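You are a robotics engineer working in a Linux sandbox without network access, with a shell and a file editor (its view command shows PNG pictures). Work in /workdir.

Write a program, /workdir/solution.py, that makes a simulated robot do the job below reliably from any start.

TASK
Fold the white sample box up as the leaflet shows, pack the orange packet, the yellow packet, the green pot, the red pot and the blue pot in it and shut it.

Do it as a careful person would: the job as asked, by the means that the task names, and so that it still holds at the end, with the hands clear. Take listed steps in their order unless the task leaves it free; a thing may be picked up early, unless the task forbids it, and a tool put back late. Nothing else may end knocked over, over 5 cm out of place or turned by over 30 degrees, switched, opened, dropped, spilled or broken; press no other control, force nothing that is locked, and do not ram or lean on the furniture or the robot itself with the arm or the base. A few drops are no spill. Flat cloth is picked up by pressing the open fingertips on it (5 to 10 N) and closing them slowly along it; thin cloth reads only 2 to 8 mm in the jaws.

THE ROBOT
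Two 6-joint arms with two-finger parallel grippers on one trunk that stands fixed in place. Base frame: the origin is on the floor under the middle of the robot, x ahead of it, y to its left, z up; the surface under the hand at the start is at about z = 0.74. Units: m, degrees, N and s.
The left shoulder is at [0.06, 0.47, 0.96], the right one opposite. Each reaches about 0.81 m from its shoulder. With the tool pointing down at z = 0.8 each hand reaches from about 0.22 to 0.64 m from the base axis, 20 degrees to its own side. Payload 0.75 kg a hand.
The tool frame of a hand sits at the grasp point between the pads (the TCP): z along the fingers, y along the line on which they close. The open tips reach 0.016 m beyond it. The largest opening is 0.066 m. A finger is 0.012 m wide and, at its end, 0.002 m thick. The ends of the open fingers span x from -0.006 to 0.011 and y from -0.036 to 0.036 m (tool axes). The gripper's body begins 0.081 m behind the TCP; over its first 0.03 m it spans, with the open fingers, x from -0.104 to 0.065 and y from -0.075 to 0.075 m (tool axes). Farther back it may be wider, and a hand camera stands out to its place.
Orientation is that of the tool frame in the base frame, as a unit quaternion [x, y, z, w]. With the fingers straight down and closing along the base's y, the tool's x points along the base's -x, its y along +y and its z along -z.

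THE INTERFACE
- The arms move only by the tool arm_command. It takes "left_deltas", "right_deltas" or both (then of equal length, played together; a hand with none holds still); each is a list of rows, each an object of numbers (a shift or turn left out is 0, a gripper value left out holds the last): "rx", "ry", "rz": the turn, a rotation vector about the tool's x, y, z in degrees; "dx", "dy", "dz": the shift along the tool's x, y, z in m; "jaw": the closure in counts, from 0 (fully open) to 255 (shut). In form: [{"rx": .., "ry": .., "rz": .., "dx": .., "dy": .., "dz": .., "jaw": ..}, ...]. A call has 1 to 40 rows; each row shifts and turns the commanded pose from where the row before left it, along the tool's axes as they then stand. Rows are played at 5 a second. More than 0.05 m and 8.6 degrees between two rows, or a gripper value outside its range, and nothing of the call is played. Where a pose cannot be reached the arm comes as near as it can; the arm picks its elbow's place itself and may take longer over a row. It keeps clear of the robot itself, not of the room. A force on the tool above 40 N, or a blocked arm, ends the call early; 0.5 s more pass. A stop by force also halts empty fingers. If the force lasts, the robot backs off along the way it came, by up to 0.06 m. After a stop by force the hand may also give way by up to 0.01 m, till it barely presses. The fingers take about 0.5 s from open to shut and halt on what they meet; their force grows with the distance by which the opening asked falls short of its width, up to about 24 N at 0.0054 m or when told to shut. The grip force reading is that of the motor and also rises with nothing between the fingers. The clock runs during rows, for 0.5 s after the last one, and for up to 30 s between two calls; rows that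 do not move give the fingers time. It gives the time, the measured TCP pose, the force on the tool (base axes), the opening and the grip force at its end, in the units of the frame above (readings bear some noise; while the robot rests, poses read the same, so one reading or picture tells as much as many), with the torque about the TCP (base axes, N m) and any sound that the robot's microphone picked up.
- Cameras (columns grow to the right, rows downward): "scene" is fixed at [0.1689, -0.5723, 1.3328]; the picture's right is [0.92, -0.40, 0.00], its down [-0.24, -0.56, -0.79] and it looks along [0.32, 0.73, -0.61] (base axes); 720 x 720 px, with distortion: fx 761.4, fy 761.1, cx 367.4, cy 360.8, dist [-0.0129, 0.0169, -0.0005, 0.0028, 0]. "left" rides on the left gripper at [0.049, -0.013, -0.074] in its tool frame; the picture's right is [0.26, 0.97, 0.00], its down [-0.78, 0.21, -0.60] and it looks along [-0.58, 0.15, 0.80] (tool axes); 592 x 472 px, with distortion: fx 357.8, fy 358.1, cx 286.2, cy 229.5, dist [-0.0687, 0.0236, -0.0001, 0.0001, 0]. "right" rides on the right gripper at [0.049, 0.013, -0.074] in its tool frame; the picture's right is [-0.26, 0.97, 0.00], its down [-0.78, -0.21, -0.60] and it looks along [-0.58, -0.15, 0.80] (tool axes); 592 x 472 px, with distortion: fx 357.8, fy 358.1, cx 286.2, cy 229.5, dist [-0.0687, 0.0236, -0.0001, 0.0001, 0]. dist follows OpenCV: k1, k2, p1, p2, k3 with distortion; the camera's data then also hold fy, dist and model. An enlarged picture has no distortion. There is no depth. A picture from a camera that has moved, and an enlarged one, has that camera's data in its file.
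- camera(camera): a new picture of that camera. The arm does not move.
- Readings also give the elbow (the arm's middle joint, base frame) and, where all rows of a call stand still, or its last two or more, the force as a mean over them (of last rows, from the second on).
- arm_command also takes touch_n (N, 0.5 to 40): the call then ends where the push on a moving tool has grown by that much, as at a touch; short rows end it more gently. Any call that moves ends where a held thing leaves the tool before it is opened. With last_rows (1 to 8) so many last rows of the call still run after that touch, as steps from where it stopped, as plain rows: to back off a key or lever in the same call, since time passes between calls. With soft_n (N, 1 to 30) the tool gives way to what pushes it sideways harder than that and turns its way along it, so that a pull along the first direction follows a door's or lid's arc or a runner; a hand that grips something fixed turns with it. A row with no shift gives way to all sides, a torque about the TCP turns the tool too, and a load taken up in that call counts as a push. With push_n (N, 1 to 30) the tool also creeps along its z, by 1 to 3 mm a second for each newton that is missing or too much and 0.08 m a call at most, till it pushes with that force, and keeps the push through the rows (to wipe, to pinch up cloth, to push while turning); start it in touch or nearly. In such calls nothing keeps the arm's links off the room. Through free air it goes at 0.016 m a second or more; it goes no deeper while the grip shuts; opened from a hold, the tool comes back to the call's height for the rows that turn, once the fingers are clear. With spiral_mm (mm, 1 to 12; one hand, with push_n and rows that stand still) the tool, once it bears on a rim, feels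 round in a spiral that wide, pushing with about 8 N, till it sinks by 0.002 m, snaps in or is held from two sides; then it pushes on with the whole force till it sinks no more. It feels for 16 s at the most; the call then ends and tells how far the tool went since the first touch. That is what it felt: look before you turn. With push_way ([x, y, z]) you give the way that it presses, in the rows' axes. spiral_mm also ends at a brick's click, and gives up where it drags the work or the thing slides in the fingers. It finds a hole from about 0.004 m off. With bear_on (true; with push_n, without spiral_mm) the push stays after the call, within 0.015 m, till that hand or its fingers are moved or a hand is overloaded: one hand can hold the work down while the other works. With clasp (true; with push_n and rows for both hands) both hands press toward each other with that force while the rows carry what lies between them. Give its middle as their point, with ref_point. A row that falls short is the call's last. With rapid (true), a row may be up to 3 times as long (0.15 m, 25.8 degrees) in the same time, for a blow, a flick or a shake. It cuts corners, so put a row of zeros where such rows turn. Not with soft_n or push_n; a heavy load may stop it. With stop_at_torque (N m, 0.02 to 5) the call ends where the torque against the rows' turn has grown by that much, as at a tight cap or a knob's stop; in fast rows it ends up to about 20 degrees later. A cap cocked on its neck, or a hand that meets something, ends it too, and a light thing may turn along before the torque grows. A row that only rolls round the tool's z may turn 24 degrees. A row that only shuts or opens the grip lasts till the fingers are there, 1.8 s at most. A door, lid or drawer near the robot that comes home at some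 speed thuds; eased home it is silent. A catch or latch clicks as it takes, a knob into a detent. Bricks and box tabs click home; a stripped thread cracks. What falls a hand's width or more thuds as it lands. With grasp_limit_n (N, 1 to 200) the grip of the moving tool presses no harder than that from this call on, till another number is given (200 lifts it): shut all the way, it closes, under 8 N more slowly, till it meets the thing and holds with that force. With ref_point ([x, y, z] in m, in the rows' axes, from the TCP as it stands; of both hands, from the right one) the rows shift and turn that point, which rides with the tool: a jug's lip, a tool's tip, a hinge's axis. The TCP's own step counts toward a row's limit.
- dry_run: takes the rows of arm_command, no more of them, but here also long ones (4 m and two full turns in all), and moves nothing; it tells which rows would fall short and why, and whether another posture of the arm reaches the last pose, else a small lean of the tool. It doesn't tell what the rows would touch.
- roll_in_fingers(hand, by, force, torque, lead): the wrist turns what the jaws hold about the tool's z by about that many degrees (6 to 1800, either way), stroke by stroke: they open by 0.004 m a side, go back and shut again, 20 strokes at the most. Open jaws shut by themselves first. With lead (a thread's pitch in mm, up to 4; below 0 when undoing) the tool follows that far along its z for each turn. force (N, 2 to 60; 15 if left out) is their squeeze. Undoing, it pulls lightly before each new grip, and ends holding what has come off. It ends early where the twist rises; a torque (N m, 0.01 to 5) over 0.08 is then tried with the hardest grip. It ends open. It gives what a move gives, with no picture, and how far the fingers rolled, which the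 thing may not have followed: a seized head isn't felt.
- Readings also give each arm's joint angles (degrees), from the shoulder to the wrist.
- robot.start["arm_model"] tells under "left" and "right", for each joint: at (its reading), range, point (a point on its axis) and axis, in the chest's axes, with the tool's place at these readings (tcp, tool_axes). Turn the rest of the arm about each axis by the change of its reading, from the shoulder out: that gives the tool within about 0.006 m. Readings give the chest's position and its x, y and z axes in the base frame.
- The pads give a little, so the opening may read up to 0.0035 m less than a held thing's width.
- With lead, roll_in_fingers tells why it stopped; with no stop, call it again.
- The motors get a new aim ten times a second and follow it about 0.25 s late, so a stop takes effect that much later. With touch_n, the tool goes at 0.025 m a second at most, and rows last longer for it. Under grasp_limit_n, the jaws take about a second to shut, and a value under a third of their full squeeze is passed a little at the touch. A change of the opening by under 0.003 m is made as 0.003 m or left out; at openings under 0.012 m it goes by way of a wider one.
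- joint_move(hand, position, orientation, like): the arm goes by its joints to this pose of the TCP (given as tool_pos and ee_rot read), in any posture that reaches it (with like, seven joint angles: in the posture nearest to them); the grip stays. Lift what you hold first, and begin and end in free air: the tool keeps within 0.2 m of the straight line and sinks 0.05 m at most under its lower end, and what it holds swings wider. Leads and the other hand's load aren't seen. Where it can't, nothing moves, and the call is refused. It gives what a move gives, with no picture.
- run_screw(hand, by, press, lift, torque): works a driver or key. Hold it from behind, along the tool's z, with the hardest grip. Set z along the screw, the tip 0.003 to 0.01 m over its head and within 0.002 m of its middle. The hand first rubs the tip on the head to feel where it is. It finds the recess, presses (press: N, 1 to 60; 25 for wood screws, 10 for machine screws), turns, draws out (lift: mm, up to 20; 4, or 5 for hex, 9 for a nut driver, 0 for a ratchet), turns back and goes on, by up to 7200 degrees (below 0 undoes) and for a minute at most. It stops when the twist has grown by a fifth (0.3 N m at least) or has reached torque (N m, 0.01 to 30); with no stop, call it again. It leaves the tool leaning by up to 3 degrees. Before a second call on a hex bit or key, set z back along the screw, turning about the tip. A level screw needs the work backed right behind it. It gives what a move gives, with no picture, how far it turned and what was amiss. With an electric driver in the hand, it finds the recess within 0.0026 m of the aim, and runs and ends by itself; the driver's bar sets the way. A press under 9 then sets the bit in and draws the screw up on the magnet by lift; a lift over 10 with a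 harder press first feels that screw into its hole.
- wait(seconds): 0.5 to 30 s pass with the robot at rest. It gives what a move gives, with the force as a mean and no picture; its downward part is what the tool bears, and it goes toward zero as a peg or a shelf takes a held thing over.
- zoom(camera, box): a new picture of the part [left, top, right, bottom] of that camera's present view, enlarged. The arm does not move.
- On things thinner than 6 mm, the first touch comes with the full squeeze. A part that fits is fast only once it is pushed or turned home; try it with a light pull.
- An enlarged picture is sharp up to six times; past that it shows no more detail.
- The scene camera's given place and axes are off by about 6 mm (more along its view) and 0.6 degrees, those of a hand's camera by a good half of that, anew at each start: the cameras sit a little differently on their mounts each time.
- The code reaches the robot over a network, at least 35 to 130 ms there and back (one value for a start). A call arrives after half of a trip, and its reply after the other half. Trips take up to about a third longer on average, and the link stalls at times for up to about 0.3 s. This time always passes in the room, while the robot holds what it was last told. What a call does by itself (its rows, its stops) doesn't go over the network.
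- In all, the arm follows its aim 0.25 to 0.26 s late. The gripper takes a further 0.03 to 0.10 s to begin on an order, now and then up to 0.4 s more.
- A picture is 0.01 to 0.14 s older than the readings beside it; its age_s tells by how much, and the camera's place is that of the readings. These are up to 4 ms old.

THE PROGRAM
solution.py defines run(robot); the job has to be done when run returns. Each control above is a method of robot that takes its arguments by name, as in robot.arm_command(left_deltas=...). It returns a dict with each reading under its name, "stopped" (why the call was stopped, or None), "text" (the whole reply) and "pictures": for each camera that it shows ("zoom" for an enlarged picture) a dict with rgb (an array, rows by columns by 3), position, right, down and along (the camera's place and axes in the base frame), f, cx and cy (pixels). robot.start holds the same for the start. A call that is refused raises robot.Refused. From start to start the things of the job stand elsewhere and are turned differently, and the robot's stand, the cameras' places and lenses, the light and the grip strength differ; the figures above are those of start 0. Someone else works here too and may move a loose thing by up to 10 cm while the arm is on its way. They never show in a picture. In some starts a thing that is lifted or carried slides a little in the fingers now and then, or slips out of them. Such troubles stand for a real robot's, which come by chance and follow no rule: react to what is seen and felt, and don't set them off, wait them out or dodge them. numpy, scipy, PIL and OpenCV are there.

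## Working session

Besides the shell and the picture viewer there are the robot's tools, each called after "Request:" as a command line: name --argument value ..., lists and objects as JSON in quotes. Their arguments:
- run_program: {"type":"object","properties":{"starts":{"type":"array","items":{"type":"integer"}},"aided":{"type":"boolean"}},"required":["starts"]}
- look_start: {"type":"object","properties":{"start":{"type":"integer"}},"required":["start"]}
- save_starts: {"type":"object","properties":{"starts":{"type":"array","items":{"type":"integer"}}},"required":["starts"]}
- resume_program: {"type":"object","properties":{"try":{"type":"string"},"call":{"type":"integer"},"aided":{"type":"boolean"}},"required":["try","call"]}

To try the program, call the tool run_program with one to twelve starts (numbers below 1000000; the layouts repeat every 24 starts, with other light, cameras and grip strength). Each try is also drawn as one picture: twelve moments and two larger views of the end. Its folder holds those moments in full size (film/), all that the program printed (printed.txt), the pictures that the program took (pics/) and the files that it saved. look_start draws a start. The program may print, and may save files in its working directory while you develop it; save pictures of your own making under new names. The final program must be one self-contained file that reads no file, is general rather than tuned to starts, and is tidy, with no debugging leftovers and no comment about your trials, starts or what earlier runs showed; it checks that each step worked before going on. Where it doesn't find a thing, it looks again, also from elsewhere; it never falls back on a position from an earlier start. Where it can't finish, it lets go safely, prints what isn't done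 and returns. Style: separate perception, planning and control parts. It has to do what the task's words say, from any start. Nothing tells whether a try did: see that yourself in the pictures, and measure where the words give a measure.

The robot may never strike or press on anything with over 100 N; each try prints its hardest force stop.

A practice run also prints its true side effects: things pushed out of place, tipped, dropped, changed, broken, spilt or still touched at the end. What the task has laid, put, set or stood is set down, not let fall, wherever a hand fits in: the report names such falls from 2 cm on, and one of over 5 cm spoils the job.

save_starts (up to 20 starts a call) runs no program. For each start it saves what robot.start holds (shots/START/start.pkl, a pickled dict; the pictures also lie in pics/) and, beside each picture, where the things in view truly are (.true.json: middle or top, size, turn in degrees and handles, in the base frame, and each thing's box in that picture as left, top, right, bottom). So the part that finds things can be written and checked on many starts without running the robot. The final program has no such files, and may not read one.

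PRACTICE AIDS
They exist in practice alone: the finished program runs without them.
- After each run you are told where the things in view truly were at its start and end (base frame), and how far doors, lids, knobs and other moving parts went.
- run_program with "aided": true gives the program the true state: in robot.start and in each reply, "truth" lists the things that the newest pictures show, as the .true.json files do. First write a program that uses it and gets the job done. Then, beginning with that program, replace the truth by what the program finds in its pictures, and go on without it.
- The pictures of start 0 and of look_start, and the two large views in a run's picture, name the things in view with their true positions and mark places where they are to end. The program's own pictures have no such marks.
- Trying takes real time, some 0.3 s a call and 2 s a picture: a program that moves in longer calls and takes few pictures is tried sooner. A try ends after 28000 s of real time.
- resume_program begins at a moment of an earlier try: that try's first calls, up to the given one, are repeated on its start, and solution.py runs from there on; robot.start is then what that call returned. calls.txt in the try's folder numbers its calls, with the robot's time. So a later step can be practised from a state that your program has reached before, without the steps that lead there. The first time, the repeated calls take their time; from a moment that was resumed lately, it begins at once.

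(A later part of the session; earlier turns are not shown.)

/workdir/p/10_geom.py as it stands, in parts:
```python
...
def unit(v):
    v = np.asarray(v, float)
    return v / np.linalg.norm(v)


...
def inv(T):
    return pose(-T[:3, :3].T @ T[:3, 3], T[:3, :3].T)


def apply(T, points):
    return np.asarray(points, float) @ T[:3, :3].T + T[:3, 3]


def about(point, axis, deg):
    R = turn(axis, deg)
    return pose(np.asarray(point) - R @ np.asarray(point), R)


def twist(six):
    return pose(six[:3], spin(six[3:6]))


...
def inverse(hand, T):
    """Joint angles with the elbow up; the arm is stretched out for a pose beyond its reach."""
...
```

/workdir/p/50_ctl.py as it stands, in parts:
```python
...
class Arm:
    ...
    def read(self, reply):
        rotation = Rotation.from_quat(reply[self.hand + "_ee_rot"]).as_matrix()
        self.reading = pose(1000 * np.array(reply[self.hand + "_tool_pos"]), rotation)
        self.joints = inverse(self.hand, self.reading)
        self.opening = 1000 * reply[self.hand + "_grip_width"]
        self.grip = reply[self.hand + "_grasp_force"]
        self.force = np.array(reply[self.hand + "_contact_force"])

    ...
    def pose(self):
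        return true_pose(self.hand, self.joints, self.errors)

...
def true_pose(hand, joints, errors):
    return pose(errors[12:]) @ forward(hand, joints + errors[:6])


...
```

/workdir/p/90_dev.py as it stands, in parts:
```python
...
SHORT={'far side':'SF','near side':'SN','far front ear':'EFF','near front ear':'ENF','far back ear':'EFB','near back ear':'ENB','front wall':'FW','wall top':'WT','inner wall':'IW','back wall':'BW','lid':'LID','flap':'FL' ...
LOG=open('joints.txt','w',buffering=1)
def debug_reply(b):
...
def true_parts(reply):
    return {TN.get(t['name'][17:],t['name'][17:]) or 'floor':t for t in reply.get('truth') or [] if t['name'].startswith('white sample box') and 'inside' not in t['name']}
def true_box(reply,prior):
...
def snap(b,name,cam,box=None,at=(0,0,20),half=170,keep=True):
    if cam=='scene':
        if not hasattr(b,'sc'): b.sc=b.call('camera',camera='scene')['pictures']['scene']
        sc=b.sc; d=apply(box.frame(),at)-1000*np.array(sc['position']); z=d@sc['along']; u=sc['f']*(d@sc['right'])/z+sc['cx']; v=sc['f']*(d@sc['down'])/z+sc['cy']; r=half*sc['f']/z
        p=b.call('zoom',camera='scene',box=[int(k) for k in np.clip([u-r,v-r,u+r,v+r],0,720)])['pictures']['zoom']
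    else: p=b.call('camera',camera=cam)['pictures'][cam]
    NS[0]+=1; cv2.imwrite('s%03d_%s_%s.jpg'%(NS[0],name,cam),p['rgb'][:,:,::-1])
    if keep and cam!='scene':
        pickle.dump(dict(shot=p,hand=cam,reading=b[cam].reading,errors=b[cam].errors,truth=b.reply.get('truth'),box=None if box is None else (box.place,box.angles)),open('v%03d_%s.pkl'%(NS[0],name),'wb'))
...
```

View /workdir/a.jpg

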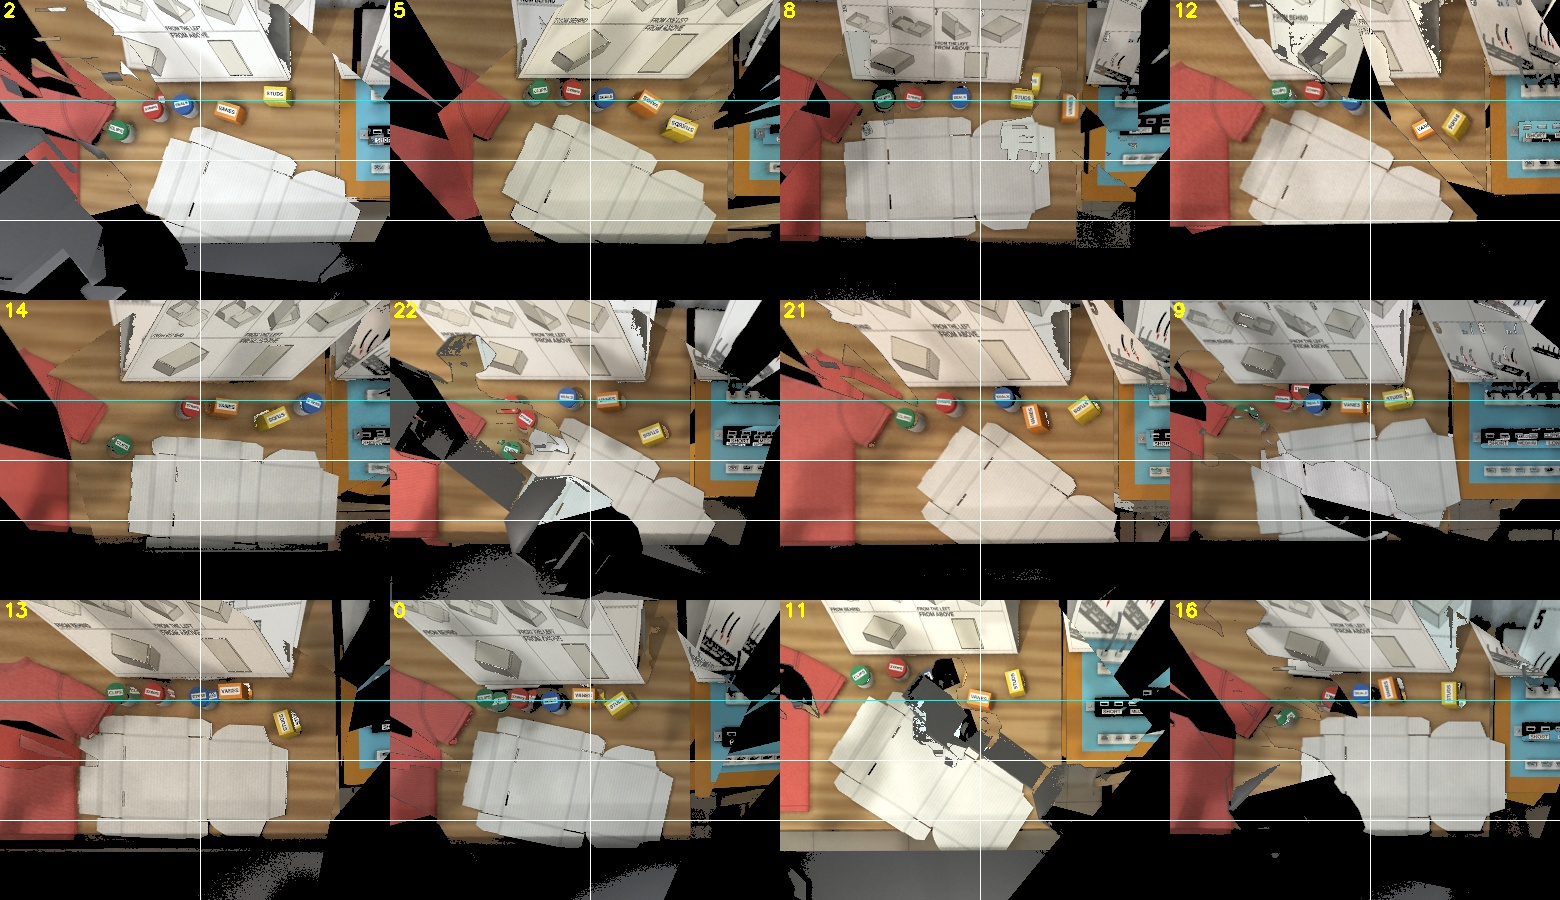

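```bash
cd /workdir; cat > p/20_box.py <<'E'
# ------------------------------------------------------------------------------- the box
# Box axes: u across (to the far side), v toward the front wall, origin under the floor's middle.

CARD = 3.0


class Panel:
    """A convex panel of the flat blank, hinged on its parent at a point; outward leads to its free edge."""

    def __init__(self, parent, hinge, outward, depth, outline):
        self.parent, self.depth = parent, depth
        self.outward = np.array([*outward, 0.0])
        self.hinge = np.array([*hinge, CARD / 2])
        self.corners = np.array([(u, v, 0.0) for u, v in outline])
        self.sides = np.roll(self.corners, -1, 0) - self.corners
        self.normals = np.array([unit(np.cross(side, Z)) for side in self.sides])

    def distance(self, points):
        """About how far points lie outside the outline; below 0 inside."""
        return (points @ self.normals.T - (self.corners * self.normals).sum(1)).max(-1)

    def rim(self, step=4.0):
        """Points round the outline, each with its outward normal."""
        return np.array([(corner + share * side, normal)
                         for corner, side, normal in zip(self.corners, self.sides, self.normals)
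                         for length in [np.linalg.norm(side)] if length > 6
                         for share in np.linspace(2, length - 2, int(length / step)) / length])


def make_panels():
    """The blank, with every outline counter-clockwise."""

    def mirrored(outline):
        return [(-u, v) for u, v in reversed(outline)]

    panels = {name: Panel(parent, (0, v), (0, np.sign(v)), depth, half + mirrored(half)) for name, parent, v, depth, half in (
        ("floor", None, 0, 0, [(101.5, -81.5), (101.5, 81.5)]),
        ("front wall", "floor", 81.5, 48.1, [(103, 81.5), (102.8, 129.6)]),
        ("wall top", "front wall", 129.6, 53.8, [(99.3, 129.6), (99.1, 136.4)]),
        ("inner wall", "wall top", 136.4, 47, [(99.1, 136.4), (96.3, 183.4)]),
        ("back wall", "floor", -81.5, 48, [(101.9, -129.5), (101.9, -81.5)]),
        ("lid", "back wall", -129.5, 153, [(97.8, -282.5), (97.8, -129.5)]),
        ("flap", "lid", -282.5, 40.1, [(80.9, -322.6), (92.9, -282.5)]),
    )}
    wing = [(97.2, -276.9), (137.4, -260.8), (137.4, -180.1), (129.2, -163.7), (121.1, -151.4), (113.1, -142.7),
            (105.2, -137.6), (97.2, -135.8)]
    for name, m in (("far", 1), ("near", -1)):
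        for part, parent, hinge, outward, depth, outline in (
            ("side", "floor", (101.5, 0), (1, 0), 48.5, [(101.5, -80), (150, -80), (150, 80), (101.5, 80)]),
            ("front ear", name + " side", (126.5, 78.2), (0, 1), 60.8, [(105, 78.2), (148.1, 78.2), (148.2, 118.6), (138, 139), (105, 139)]),
            ("back ear", name + " side", (126.5, -78.2), (0, -1), 55.8, [(105, -134), (138, -134), (148.2, -113.6), (148.1, -78.2), (105, -78.2)]),
            ("wing", "lid", (97.2, -220), (1, 0), 40.2, wing),
            ("tab", "inner wall", (56, 183.4), (0, 1), 3, [(38.5, 183.4), (74, 183.4), (72, 186.4), (40.5, 186.4)]),
        ):
            panels[f"{name} {part}"] = Panel(parent, (m * hinge[0], hinge[1]), (m * outward[0], outward[1]), depth,
                                             outline if m > 0 else mirrored(outline))
    return panels


PANELS = make_panels()
CREASES = [name for name in PANELS if name != "floor" and not name.endswith("tab")]


class Box:
    """Where the box stands (x, y, yaw) and how far each crease is folded."""

    def __init__(self, place, angles=None):
        self.place = np.array(place, float)
        self.angles = dict.fromkeys(CREASES, 0.0) | (angles or {})
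        self.frames = {"floor": on_table(self.place)}

    def changed(self, angles=None, place=None):
        return Box(self.place if place is None else place, self.angles | (angles or {}))

    def frame(self, name="floor"):
        """Takes flat-blank coordinates on that panel to the base frame."""
        if name not in self.frames:
            panel = PANELS[name]
            axis = [panel.outward[1], -panel.outward[0], 0]
            self.frames[name] = self.frame(panel.parent) @ about(panel.hinge, axis, self.angles.get(name, 0.0))
        return self.frames[name]

    def crease(self, name):
        """Frame on the underside of a panel's crease, fixed to its parent: x outward, y along, z up."""
        panel = PANELS[name]
        axes = np.column_stack([panel.outward, np.cross(Z, panel.outward), Z])
        return self.frame(panel.parent) @ pose(panel.hinge * [1, 1, 0], axes)

    def depths(self, eye, points):
        """For each panel, where the rays from the eye meet it (1 is at the points; inf if they miss)."""
        depths = []
        for name, panel in PANELS.items():
            back = inv(self.frame(name))
            start = apply(back, eye)
            way = apply(back, points) - start
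            depth = (CARD / 2 - start[2]) / (way[:, 2] + 1e-9)
            depths.append(np.where((depth > 0) & (panel.distance(start + depth[:, None] * way) < 0.3), depth, np.inf))
        return np.array(depths)


E
cat > p/30_see.py <<'E'
# =====================================================================================
# Perception
# =====================================================================================

def camera_pose(shot):
    """The pose that a picture gives for its camera: x right, y down, z along the view."""
    u, _, vt = np.linalg.svd(np.column_stack([shot["right"], shot["down"], shot["along"]]))
    return pose(1000 * np.array(shot["position"]), u @ vt)


def sample(image, pixels):
    flat = np.clip(pixels, -10, 2000).reshape(-1, 2).astype(np.float32)
    rows = np.pad(flat, ((0, -len(flat) % 1000 or 1000), (0, 0))).reshape(-1, 1000, 2)
    return cv2.remap(image, rows, None, cv2.INTER_LINEAR).ravel()[:len(flat)].reshape(pixels.shape[:-1])


def disc(radius):
    return cv2.getStructuringElement(cv2.MORPH_ELLIPSE, (2 * int(radius) + 1,) * 2)


class View:
    """A picture with its camera's pose, balanced so that lit card is white."""

    def __init__(self, shot, where):
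        self.shot, self.pose = shot, where
        rgb = cv2.GaussianBlur(shot["rgb"].astype(np.float32), (0, 0), 0.7)
        pale = rgb[rgb.min(2) > 0.7 * rgb.max(2)]
        pale = pale if len(pale) else rgb.reshape(-1, 3)
        self.rgb = rgb / np.median(pale[pale.sum(1) >= np.percentile(pale.sum(1), 75)], axis=0)
        low, high = self.rgb.min(2), self.rgb.max(2) + 1e-3
        self.card = (low - 0.55 * high) / 0.45
        self.white = np.clip((low / high - 0.62) / 0.2, 0, 1)
        robot = cv2.morphologyEx(((high < 0.36) & (low > 0.68 * high)).astype(np.uint8), cv2.MORPH_OPEN, disc(3))
        self.clear = 1 - cv2.dilate(robot, disc(4)).astype(np.float32)

    def project(self, points, where=None):
        local = apply(inv(self.pose if where is None else where), points)
        x, y = (local[..., k] / np.maximum(local[..., 2], 1.0) for k in (0, 1))
        k1, k2, p1, p2, k3 = self.shot.get("dist") or np.zeros(5)
        r2 = np.minimum(x * x + y * y, 2)
        radial = 1 + r2 * (k1 + r2 * (k2 + r2 * k3))
        x, y = x * radial + 2 * p1 * x * y + p2 * (r2 + 2 * x * x), y * radial + p1 * (r2 + 2 * y * y) + 2 * p2 * x * y
        return np.stack([self.shot["f"] * x + self.shot["cx"], self.shot.get("fy", self.shot["f"]) * y + self.shot["cy"]], -1)

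    def ground(self, pixels, height):
        """The points at this height that the pixels show."""
        shot = self.shot
        lens = np.array([[shot["f"], 0, shot["cx"]], [0, shot.get("fy", shot["f"]), shot["cy"]], [0, 0, 1.0]])
        flat = cv2.undistortPoints(np.array(pixels, float).reshape(-1, 1, 2), lens, np.array(shot.get("dist") or np.zeros(5)))[:, 0]
        rays = np.c_[flat, np.ones(len(flat))] @ self.pose[:3, :3].T
        return self.pose[:3, 3] + rays * (height - self.pose[2, 3]) / np.minimum(rays[:, 2:], -1e-3)


# ------------------------------------------------------------------------ finding the box

def make_rims():
    """Rim points of all panels, their normals, their panels' numbers, and which lie on a cut edge."""
    rims = [panel.rim() for panel in PANELS.values()]
    points, normals = np.concatenate(rims).transpose(1, 0, 2)
    cut = np.all([panel.distance(points + normals) > 0 for panel in PANELS.values()], axis=0)
    return points, normals, np.repeat(np.arange(len(rims)), [len(rim) for rim in rims]), cut


RIM_POINTS, RIM_NORMALS, RIM_PANEL, RIM_CUT = make_rims()


class Edges:
    """The edges of the box's white faces that should stand out in a view: against the table or a brown cut."""

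    def __init__(self, box, eye):
        facing = np.array([apply(inv(box.frame(name)), eye)[2] for name in PANELS])[RIM_PANEL]
        self.panel, self.normals = RIM_PANEL, RIM_NORMALS
        self.points = RIM_POINTS + CARD * np.outer(facing > 0, Z) + 0.5 * RIM_NORMALS * ~RIM_CUT[:, None]
        points, normals = self.on(box)
        distance = np.linalg.norm(eye - points, axis=1)
        own = np.arange(len(PANELS))[:, None] == RIM_PANEL
        hidden = np.where(own, np.inf, box.depths(eye, points - 1.5 * normals)).min(0) < 1 - 1 / distance
        on_table = np.isinf(np.where(own, np.inf, box.depths(eye, points + 3.5 * normals)).min(0))
        cut_shows = RIM_CUT & (((eye - points) * normals).sum(1) > 0.4 * distance)
        keep = ~hidden & (on_table | cut_shows) & (np.abs(facing) > 0.08 * distance)
        self.panel, self.points, self.normals = self.panel[keep], self.points[keep], self.normals[keep]

    def on(self, box):
        frames = np.array([box.frame(name) for name in PANELS])[self.panel]
        turned = np.einsum("nij,knj->kni", frames[:, :3, :3], [self.points, self.normals])
        return turned[0] + frames[:, :3, 3], turned[1]


def across(view, points, normals, along, where=None):
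    """Pixels of edge points, and the picture's directions across those edges, out of the white face."""
    pixels = view.project(points, where)
    way = view.project(points + along, where) - pixels
    way = way[..., ::-1] * [1, -1] / (np.linalg.norm(way, axis=-1, keepdims=True) + 1e-9)
    return pixels, way * np.sign(((view.project(points + normals, where) - pixels) * way).sum(-1, keepdims=True))


def edge_ways(view, box, edges, where=None):
    along = np.array([box.frame(name)[:3, 2] for name in PANELS])[edges.panel]
    points, normals = edges.on(box)
    return points, *across(view, points, normals, np.cross(along, normals), where)


def agreement(view, pixels, ways, slack):
    """How well the picture shows white inside these edges and none outside, give or take slack pixels."""
    inside, outside = pixels - (slack + 1) * ways, pixels + slack * ways
    contrast = sample(view.white, inside) - sample(cv2.erode(view.white, disc(slack)), outside)
    return ((np.maximum(contrast, 0) - 0.45) * sample(view.clear, inside) * sample(view.clear, outside)).sum(-1)


def best_place(views, box, reach, swing, step):
    """The box shifted by up to reach and turned by up to swing to where it suits the views best."""
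    shifts = np.arange(-reach, reach + 0.1, step)
    shifts = np.array([(x, y, 0) for x in shifts for y in shifts if np.hypot(x, y) <= reach + step / 2])
    yaws = np.linspace(-swing, swing, 2 * round(2 * swing / step) + 1)
    scores = np.zeros((len(yaws), len(shifts)))
    for view in views:
        edges = Edges(box, view.pose[:3, 3])
        slack = max(2, round(0.7 * step * view.shot["f"] / np.linalg.norm(view.pose[:3, 3] - box.frame()[:3, 3])))
        for k, yaw in enumerate(yaws):
            points, _, ways = (a[::3] for a in edge_ways(view, box.changed(place=box.place + [0, 0, yaw]), edges))
            scores[k] += agreement(view, view.project(points + shifts[:, None]), ways, slack)
    k, n = np.unravel_index(scores.argmax(), scores.shape)
    return box.changed(place=box.place + shifts[n] + [0, 0, yaws[k]])


def suits(view, box, slack=2):
    return agreement(view, *edge_ways(view, box, Edges(box, view.pose[:3, 3]))[1:], slack)


def best_angles(view, box, spans):
    """The box with each of these creases at the angle within its span that suits the view best."""
    for name, (low, high) in spans.items():
        box = max((box.changed({name: angle}) for angle in np.arange(low, high + 0.1, 2.5)), key=lambda b: suits(view, b))
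    return box


def nearest_edges(view, pixels, ways, reach):
    """Where the white really ends, within reach of each pixel: which are found, which could be, and the offsets."""
    steps = np.arange(-reach - 2, reach + 2.01, 0.5)
    lines = pixels[:, None] + steps[:, None] * ways[:, None]
    level = sum(sample(view.card, lines + k * ways[:, None, ::-1] * [1, -1]) for k in (-1.5, 0, 1.5)) / 3
    clear = sample(view.clear, lines) > 0.99
    drop, usable = level[:, :-4] - level[:, 4:], clear[:, :-4] & clear[:, 4:] & (level[:, :-4] > 0.2)
    peak = np.zeros_like(usable)
    peak[:, 1:-1] = (drop[:, 1:-1] >= np.maximum(drop[:, 2:], drop[:, :-2])) & usable[:, 2:] & usable[:, :-2]
    merit = peak * np.minimum(drop / (np.abs(level[:, :-4]) + 0.15), 0.5) * (1 - 0.5 * np.abs(steps[2:-2]) / (reach + 1))
    k, i = np.clip(merit.argmax(1), 1, merit.shape[1] - 2), np.arange(len(pixels))
    fine = 0.25 * (drop[i, k + 1] - drop[i, k - 1]) / (2 * drop[i, k] - drop[i, k + 1] - drop[i, k - 1] + 1e-6)
    return merit[i, k] > 0.15, clear[:, len(steps) // 2], steps[2:-2][k] + np.clip(fine, -0.5, 0.5)


class Fit:
    """The box and the camera's pose, moved onto the edges in a view as far as the doubt in each allows."""

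    def __init__(self, view, box, place_doubt, camera_doubt, angle_doubts, reaches=(8, 5, 3, 2)):
        doubts = np.r_[place_doubt, np.repeat(camera_doubt, 3), list(angle_doubts.values())]

        def state(x):
            x = x * doubts
            angles = {name: box.angles[name] + change for name, change in zip(angle_doubts, x[9:])}
            return box.changed(angles, box.place + x[:3]), view.pose @ twist(x[3:9])

        def misses(x):
            moved, where = state(x)
            return ((view.project(edges.on(moved)[0], where) - targets) * ways).sum(1)

        x = np.zeros(len(doubts))
        for reach in reaches:
            moved, where = state(x)
            edges = Edges(moved, where[:3, 3])
            _, pixels, ways = edge_ways(view, moved, edges, where)
            found, open_to_view, offsets = nearest_edges(view, pixels, ways, reach)
            targets, miss = pixels + offsets[:, None] * ways, -offsets
            J = np.column_stack([(misses(x + 1e-3 * e) - miss) / 1e-3 for e in np.eye(len(x))])
            for _ in range(4):
                weights = found / (1 + (miss / max(0.6, reach / 4))**2) / 3
                self.information = J.T @ (weights[:, None] * J) + np.eye(len(x))
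                step = -np.linalg.solve(self.information, J.T @ (weights * miss) + x)
                x, miss = x + step, miss + J @ step
        self.box, self.pose = state(x)
        self.information /= np.outer(doubts, doubts)
        good = found & (np.abs(miss) < 1.5)
        self.hits, self.share = good.sum(), good.sum() / max(1, open_to_view.sum())
        self.panel_hits = {name: (good[edges.panel == k].sum(), open_to_view[edges.panel == k].sum()) for k, name in enumerate(PANELS)}
        self.debug = (pixels, targets, good, open_to_view)


def track(view, box, spans):
    """Follows the box into a new view from a hand; spans tells which creases may have changed, and how far."""
    box = best_place([view], box, 24, 6, 4)
    box = Fit(view, best_angles(view, box, spans), (6, 6, 2), (0.7, 0.15), dict.fromkeys(spans, 3), (6, 3)).box
    box = best_angles(view, box, spans)
    doubts = {name: 5 if name in spans else 1.5 for name in CREASES if name in spans or abs(box.angles[name]) > 4}
    return Fit(view, box, (4, 4, 1.5), (0.7, 0.15), doubts, (4, 3, 2))


E
python3 - <<'E'
import re
s=open('/workdir/x/common.py').read()
print('depth' in s)
E
cat > dev/tv.py <<'E'
import sys,glob,pickle,time
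for f in ('10_geom','20_box','30_see','40_plan'): exec(open('/workdir/p/%s.py'%f).read())
src=open('/workdir/p/50_ctl.py').read(); exec(src)
exec(open('/workdir/p/90_dev.py').read().replace("LOG=open('joints.txt','w',buffering=1)",""))
def load(f):
    d=pickle.load(open(f,'rb')); h=d['hand']; q=inverse(h,d['reading'])
    C=true_pose(h,q,d['errors'])@inv(d['reading'])@camera_pose(d['shot'])@twist(d['errors'][6:12])
    return View(d['shot'],C),true_box(d,Box(*d['box'])),Box(*d['box']),true_parts(d)
def draw(view,fit):
    im=cv2.resize(view.shot['rgb'][:,:,::-1],None,fx=1.3,fy=1.3); px,tg,good,op=fit.debug
    for p,g,o in zip(px,good,op):
        if o: cv2.circle(im,np.int32(p*1.3+.65),1,(0,200,0) if g else (0,0,255),-1)
    return im
if __name__=='__main__':
    rng=np.random.default_rng(0); ims=[]
    for f in sorted(sum((glob.glob('/workdir/runs/%s*/v*_l_*.pkl'%r)+glob.glob('/workdir/runs/%s*/v*_l.pkl'%r) for r in sys.argv[1].split(',')),[])):
        view,tb,prior,P=load(f)
        ch=[k for k in CREASES if abs(tb.angles[k]-prior.angles[k])>4]
        t=time.time(); F=track(view,prior.changed(place=prior.place+rng.normal(size=3)*[6,6,1.5]),{k:(-5,110) for k in ch})
        print(f[14:17],f[-11:-4],'%.1fs'%(time.time()-t),F.hits,'%.2f'%F.share,(F.box.place-tb.place).round(1),' '.join('%s%s=%.0f%+.1f'%('*'*(k in ch),SHORT[k],tb.angles[k],F.box.angles[k]-tb.angles[k]) for k in CREASES if k in ch or (k in P and abs(F.box.angles[k]-tb.angles[k])>2)))
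        ims.append(draw(view,F))
    if len(sys.argv)>2: cv2.imwrite('/workdir/a.jpg',np.hstack([ims[int(k)] for k in sys.argv[2].split(',')]))
E
python3 dev/tv.py 055,056,057,058,061 1,8
```

```text
TrueTraceback (most recent call last):
  File "/workdir/dev/tv.py", line 19, in <module>
    t=time.time(); F=track(view,prior.changed(place=prior.place+rng.normal(size=3)*[6,6,1.5]),{k:(-5,110) for k in ch})
                     ~~~~~^^^^^^^^^^^^^^^^^^^^^^^^^^^^^^^^^^^^^^^^^^^^^^^^^^^^^^^^^^^^^^^^^^^^^^^^^^^^^^^^^^^^^^^^^^^^^
  File "<string>", line 190, in track
  File "<string>", line 120, in best_place
  File "<string>", line 100, in edge_ways
  File "<string>", line 91, in across
  File "<string>", line 39, in project
ValueError: The truth value of an array with more than one element is ambiguous. Use a.any() or a.all()
```

View /workdir/a.jpg

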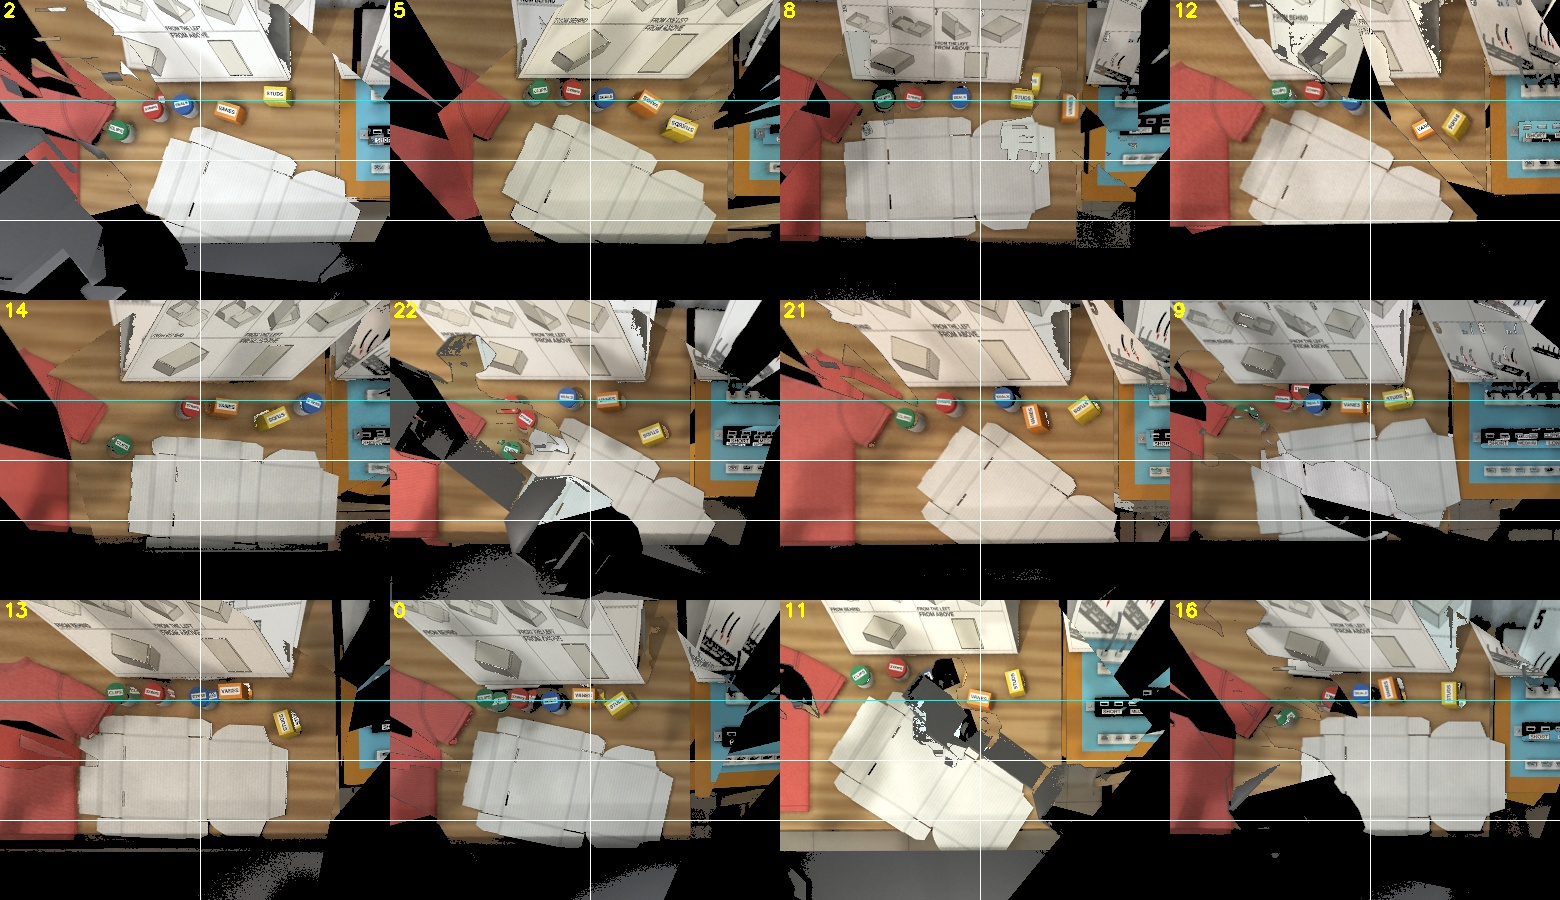

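```bash
cd /workdir; ls; ls p x dev; wc -l p/*.py x/common.py; cat p/10_geom.py p/20_box.py
```

```text
__pycache__
a.jpg
a.png
b.png
dev
m0.jpg
m1.jpg
m2.jpg
m3.jpg
p
pics
runs
shots
solution.py
start0
x
dev:
base.py
cal.py
ctl.py
e1.py
e10.py
e11.py
e12.py
e13.py
e2.py
e3.py
e4.py
e5.py
e6.py
e7.py
e8.py
e9.py
fit16.pkl
layouts.pkl
mk.sh
mosaic.npy
sheet.py
t1.py
t2.py
t3.py
t4.py
t5.py
t6.py
t7.py
tv.py
util.py
vis.py

p:
10_geom.py
20_box.py
30_see.py
40_plan.py
50_ctl.py
90_dev.py
mk.sh

x:
common.py
e1.py
e10.py
e11.py
e12.py
e13.py
e13b.py
e14.py
e15.py
e16.py
e17.py
e18.py
e19.py
e2.py
e20.py
e21.py
e22.py
e23.py
e3.py
e4.py
e5.py
e6.py
e7.py
e8.py
e9.py
lay.py
lay2.py
stiff.py
top.py
  147 p/10_geom.py
  100 p/20_box.py
  196 p/30_see.py
   34 p/40_plan.py
  217 p/50_ctl.py
   59 p/90_dev.py
  179 x/common.py
  932 total
import itertools
import re

import cv2
import numpy as np
from scipy.optimize import least_squares
from scipy.spatial.transform import Rotation

# =====================================================================================
# Geometry: lengths in mm, angles in degrees, poses as 4 x 4 matrices in the base frame
# =====================================================================================

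HANDS = ("left", "right")
X, Y, Z = np.eye(3)
TABLE = 740.0


def unit(v):
    v = np.asarray(v, float)
    return v / np.linalg.norm(v)


def sin(deg):
    return np.sin(np.radians(deg))


def cos(deg):
    return np.cos(np.radians(deg))


def bearing(v):
    return np.degrees(np.arctan2(v[1], v[0]))


def wrap(deg):
    return (deg + 180) % 360 - 180


def spin(vector):
    """Rotation matrix of a rotation vector."""
    return cv2.Rodrigues(np.radians(np.asarray(vector, float)))[0]


def spin_of(R):
    """Rotation vector of a rotation matrix."""
    return Rotation.from_matrix(R).as_rotvec(degrees=True)


def turn(axis, deg):
    return spin(unit(axis) * deg)


def pose(p=(0, 0, 0), R=None):
    T = np.eye(4)
    T[:3, 3] = p
    if R is not None:
        T[:3, :3] = R
    return T


def inv(T):
    return pose(-T[:3, :3].T @ T[:3, 3], T[:3, :3].T)


def apply(T, points):
    return np.asarray(points, float) @ T[:3, :3].T + T[:3, 3]


def about(point, axis, deg):
    R = turn(axis, deg)
    return pose(np.asarray(point) - R @ np.asarray(point), R)


def twist(six):
    return pose(six[:3], spin(six[3:6]))


def twist_of(T):
    return np.r_[T[:3, 3], spin_of(T[:3, :3])]


def blend(A, B, share):
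    rotation = spin(share * spin_of(A[:3, :3].T @ B[:3, :3]))
    return pose(A[:3, 3] * (1 - share) + B[:3, 3] * share, A[:3, :3] @ rotation)


def on_table(place):
    """Pose of a place (x, y, yaw) on the table top."""
    return pose([place[0], place[1], TABLE], turn(Z, place[2]))


def pointing_down(yaw=0.0, lean=0.0, toward=0.0):
    """Tool axes: fingers down and closing along y, turned by yaw, tips leaning to a bearing."""
    return turn([sin(toward), -cos(toward), 0], lean) @ turn(Z, yaw) @ np.diag([-1.0, 1.0, -1.0])


# ------------------------------------------------------------------------------ the arms

SHOULDER = {"left": np.array([60.0, 470.0, 960.0]), "right": np.array([60.0, -470.0, 960.0])}
UPPER_ARM = np.array([60.0, 0.0, 300.0])
FOREARM, WRIST_TO_TOOL = 300.0, 200.0
JOINT_RANGE = np.array([[-170, 170], [-100, 69], [4, 176], [-170, 170], [-100, 122], [-170, 170]], float)
LINK_TO_TOOL = np.array([[0, 0, 1.0], [0, 1, 0], [-1, 0, 0]])
OPEN = 66.0


def forward(hand, q):
    R = turn(Z, q[0]) @ turn(Y, q[1])
    p = SHOULDER[hand] + R @ UPPER_ARM
    R = R @ turn(Y, q[2] - 90)
    p = p + R[:, 0] * FOREARM
    R = R @ turn(X, q[3]) @ turn(Y, q[4]) @ turn(X, q[5])
    return pose(p + R[:, 0] * WRIST_TO_TOOL, R @ LINK_TO_TOOL)


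def wrist_offset(hand, T):
    return T[:3, 3] - WRIST_TO_TOOL * T[:3, 2] - SHOULDER[hand]


def inverse(hand, T):
    """Joint angles with the elbow up; the arm is stretched out for a pose beyond its reach."""
    w = wrist_offset(hand, T)
    upper, span = np.linalg.norm(UPPER_ARM), np.linalg.norm(w)
    at_shoulder = np.degrees(np.arccos(np.clip((upper**2 + span**2 - FOREARM**2) / (2 * upper * span), -1, 1)))
    at_wrist = np.degrees(np.arccos(np.clip((FOREARM**2 + span**2 - upper**2) / (2 * FOREARM * span), -1, 1)))
    rise = bearing([np.hypot(w[0], w[1]), w[2]])
    shoulder, pitch = bearing(UPPER_ARM[::2]) - rise - at_shoulder, at_wrist - rise
    M = (turn(Z, bearing(w)) @ turn(Y, pitch)).T @ T[:3, :3] @ LINK_TO_TOOL.T
    wrist = [bearing([-M[2, 0], M[1, 0]]), np.degrees(np.arccos(np.clip(M[0, 0], -1, 1))), bearing([M[0, 2], M[0, 1]])]
    return np.array([bearing(w), shoulder, pitch + 90 - shoulder, *wrist])


def jacobian(hand, q):
    """Tool shift (mm) for each radian of the six joints."""
    origin = forward(hand, q)[:3, 3]
    return np.column_stack([forward(hand, q + 1e-3 * e)[:3, 3] - origin for e in np.eye(6)]) / np.radians(1e-3)


def fingertip(side=0, width=0.0):
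    """Tool coordinates of the inner edge of a fingertip (side +1 or -1), or of the point between both."""
    return np.array([4.0, side * width / 2, 16.0])


def tool_at(point, R, offset=fingertip()):
    """The tool pose with axes R that has its point offset at the given point."""
    return pose(np.asarray(point, float) - R @ offset, R)

# ------------------------------------------------------------------------------- the box
# Box axes: u across (to the far side), v toward the front wall, origin under the floor's middle.

CARD = 3.0


class Panel:
    """A convex panel of the flat blank, hinged on its parent at a point; outward leads to its free edge."""

    def __init__(self, parent, hinge, outward, depth, outline):
        self.parent, self.depth = parent, depth
        self.outward = np.array([*outward, 0.0])
        self.hinge = np.array([*hinge, CARD / 2])
        self.corners = np.array([(u, v, 0.0) for u, v in outline])
        self.sides = np.roll(self.corners, -1, 0) - self.corners
        self.normals = np.array([unit(np.cross(side, Z)) for side in self.sides])

    def distance(self, points):
        """About how far points lie outside the outline; below 0 inside."""
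        return (points @ self.normals.T - (self.corners * self.normals).sum(1)).max(-1)

    def rim(self, step=4.0):
        """Points round the outline, each with its outward normal."""
        return np.array([(corner + share * side, normal)
                         for corner, side, normal in zip(self.corners, self.sides, self.normals)
                         for length in [np.linalg.norm(side)] if length > 6
                         for share in np.linspace(2, length - 2, int(length / step)) / length])


def make_panels():
    """The blank, with every outline counter-clockwise."""

    def mirrored(outline):
        return [(-u, v) for u, v in reversed(outline)]

    panels = {name: Panel(parent, (0, v), (0, np.sign(v)), depth, half + mirrored(half)) for name, parent, v, depth, half in (
        ("floor", None, 0, 0, [(101.5, -81.5), (101.5, 81.5)]),
        ("front wall", "floor", 81.5, 48.1, [(103, 81.5), (102.8, 129.6)]),
        ("wall top", "front wall", 129.6, 53.8, [(99.3, 129.6), (99.1, 136.4)]),
        ("inner wall", "wall top", 136.4, 47, [(99.1, 136.4), (96.3, 183.4)]),
        ("back wall", "floor", -81.5, 48, [(101.9, -129.5), (101.9, -81.5)]),
        ("lid", "back wall", -129.5, 153, [(97.8, -282.5), (97.8, -129.5)]),
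        ("flap", "lid", -282.5, 40.1, [(80.9, -322.6), (92.9, -282.5)]),
    )}
    wing = [(97.2, -276.9), (137.4, -260.8), (137.4, -180.1), (129.2, -163.7), (121.1, -151.4), (113.1, -142.7),
            (105.2, -137.6), (97.2, -135.8)]
    for name, m in (("far", 1), ("near", -1)):
        for part, parent, hinge, outward, depth, outline in (
            ("side", "floor", (101.5, 0), (1, 0), 48.5, [(101.5, -80), (150, -80), (150, 80), (101.5, 80)]),
            ("front ear", name + " side", (126.5, 78.2), (0, 1), 60.8, [(105, 78.2), (148.1, 78.2), (148.2, 118.6), (138, 139), (105, 139)]),
            ("back ear", name + " side", (126.5, -78.2), (0, -1), 55.8, [(105, -134), (138, -134), (148.2, -113.6), (148.1, -78.2), (105, -78.2)]),
            ("wing", "lid", (97.2, -220), (1, 0), 40.2, wing),
            ("tab", "inner wall", (56, 183.4), (0, 1), 3, [(38.5, 183.4), (74, 183.4), (72, 186.4), (40.5, 186.4)]),
        ):
            panels[f"{name} {part}"] = Panel(parent, (m * hinge[0], hinge[1]), (m * outward[0], outward[1]), depth,
                                             outline if m > 0 else mirrored(outline))
    return panels


PANELS = make_panels()
CREASES = [name for name in PANELS if name != "floor" and not name.endswith("tab")]


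class Box:
    """Where the box stands (x, y, yaw) and how far each crease is folded."""

    def __init__(self, place, angles=None):
        self.place = np.array(place, float)
        self.angles = dict.fromkeys(CREASES, 0.0) | (angles or {})
        self.frames = {"floor": on_table(self.place)}

    def changed(self, angles=None, place=None):
        return Box(self.place if place is None else place, self.angles | (angles or {}))

    def frame(self, name="floor"):
        """Takes flat-blank coordinates on that panel to the base frame."""
        if name not in self.frames:
            panel = PANELS[name]
            axis = [panel.outward[1], -panel.outward[0], 0]
            self.frames[name] = self.frame(panel.parent) @ about(panel.hinge, axis, self.angles.get(name, 0.0))
        return self.frames[name]

    def crease(self, name):
        """Frame on the underside of a panel's crease, fixed to its parent: x outward, y along, z up."""
        panel = PANELS[name]
        axes = np.column_stack([panel.outward, np.cross(Z, panel.outward), Z])
        return self.frame(panel.parent) @ pose(panel.hinge * [1, 1, 0], axes)

    def depths(self, eye, points):
        """For each panel, where the rays from the eye meet it (1 is at the points; inf if they miss)."""
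        depths = []
        for name, panel in PANELS.items():
            back = inv(self.frame(name))
            start = apply(back, eye)
            way = apply(back, points) - start
            depth = (CARD / 2 - start[2]) / (way[:, 2] + 1e-9)
            depths.append(np.where((depth > 0) & (panel.distance(start + depth[:, None] * way) < 0.3), depth, np.inf))
        return np.array(depths)
```

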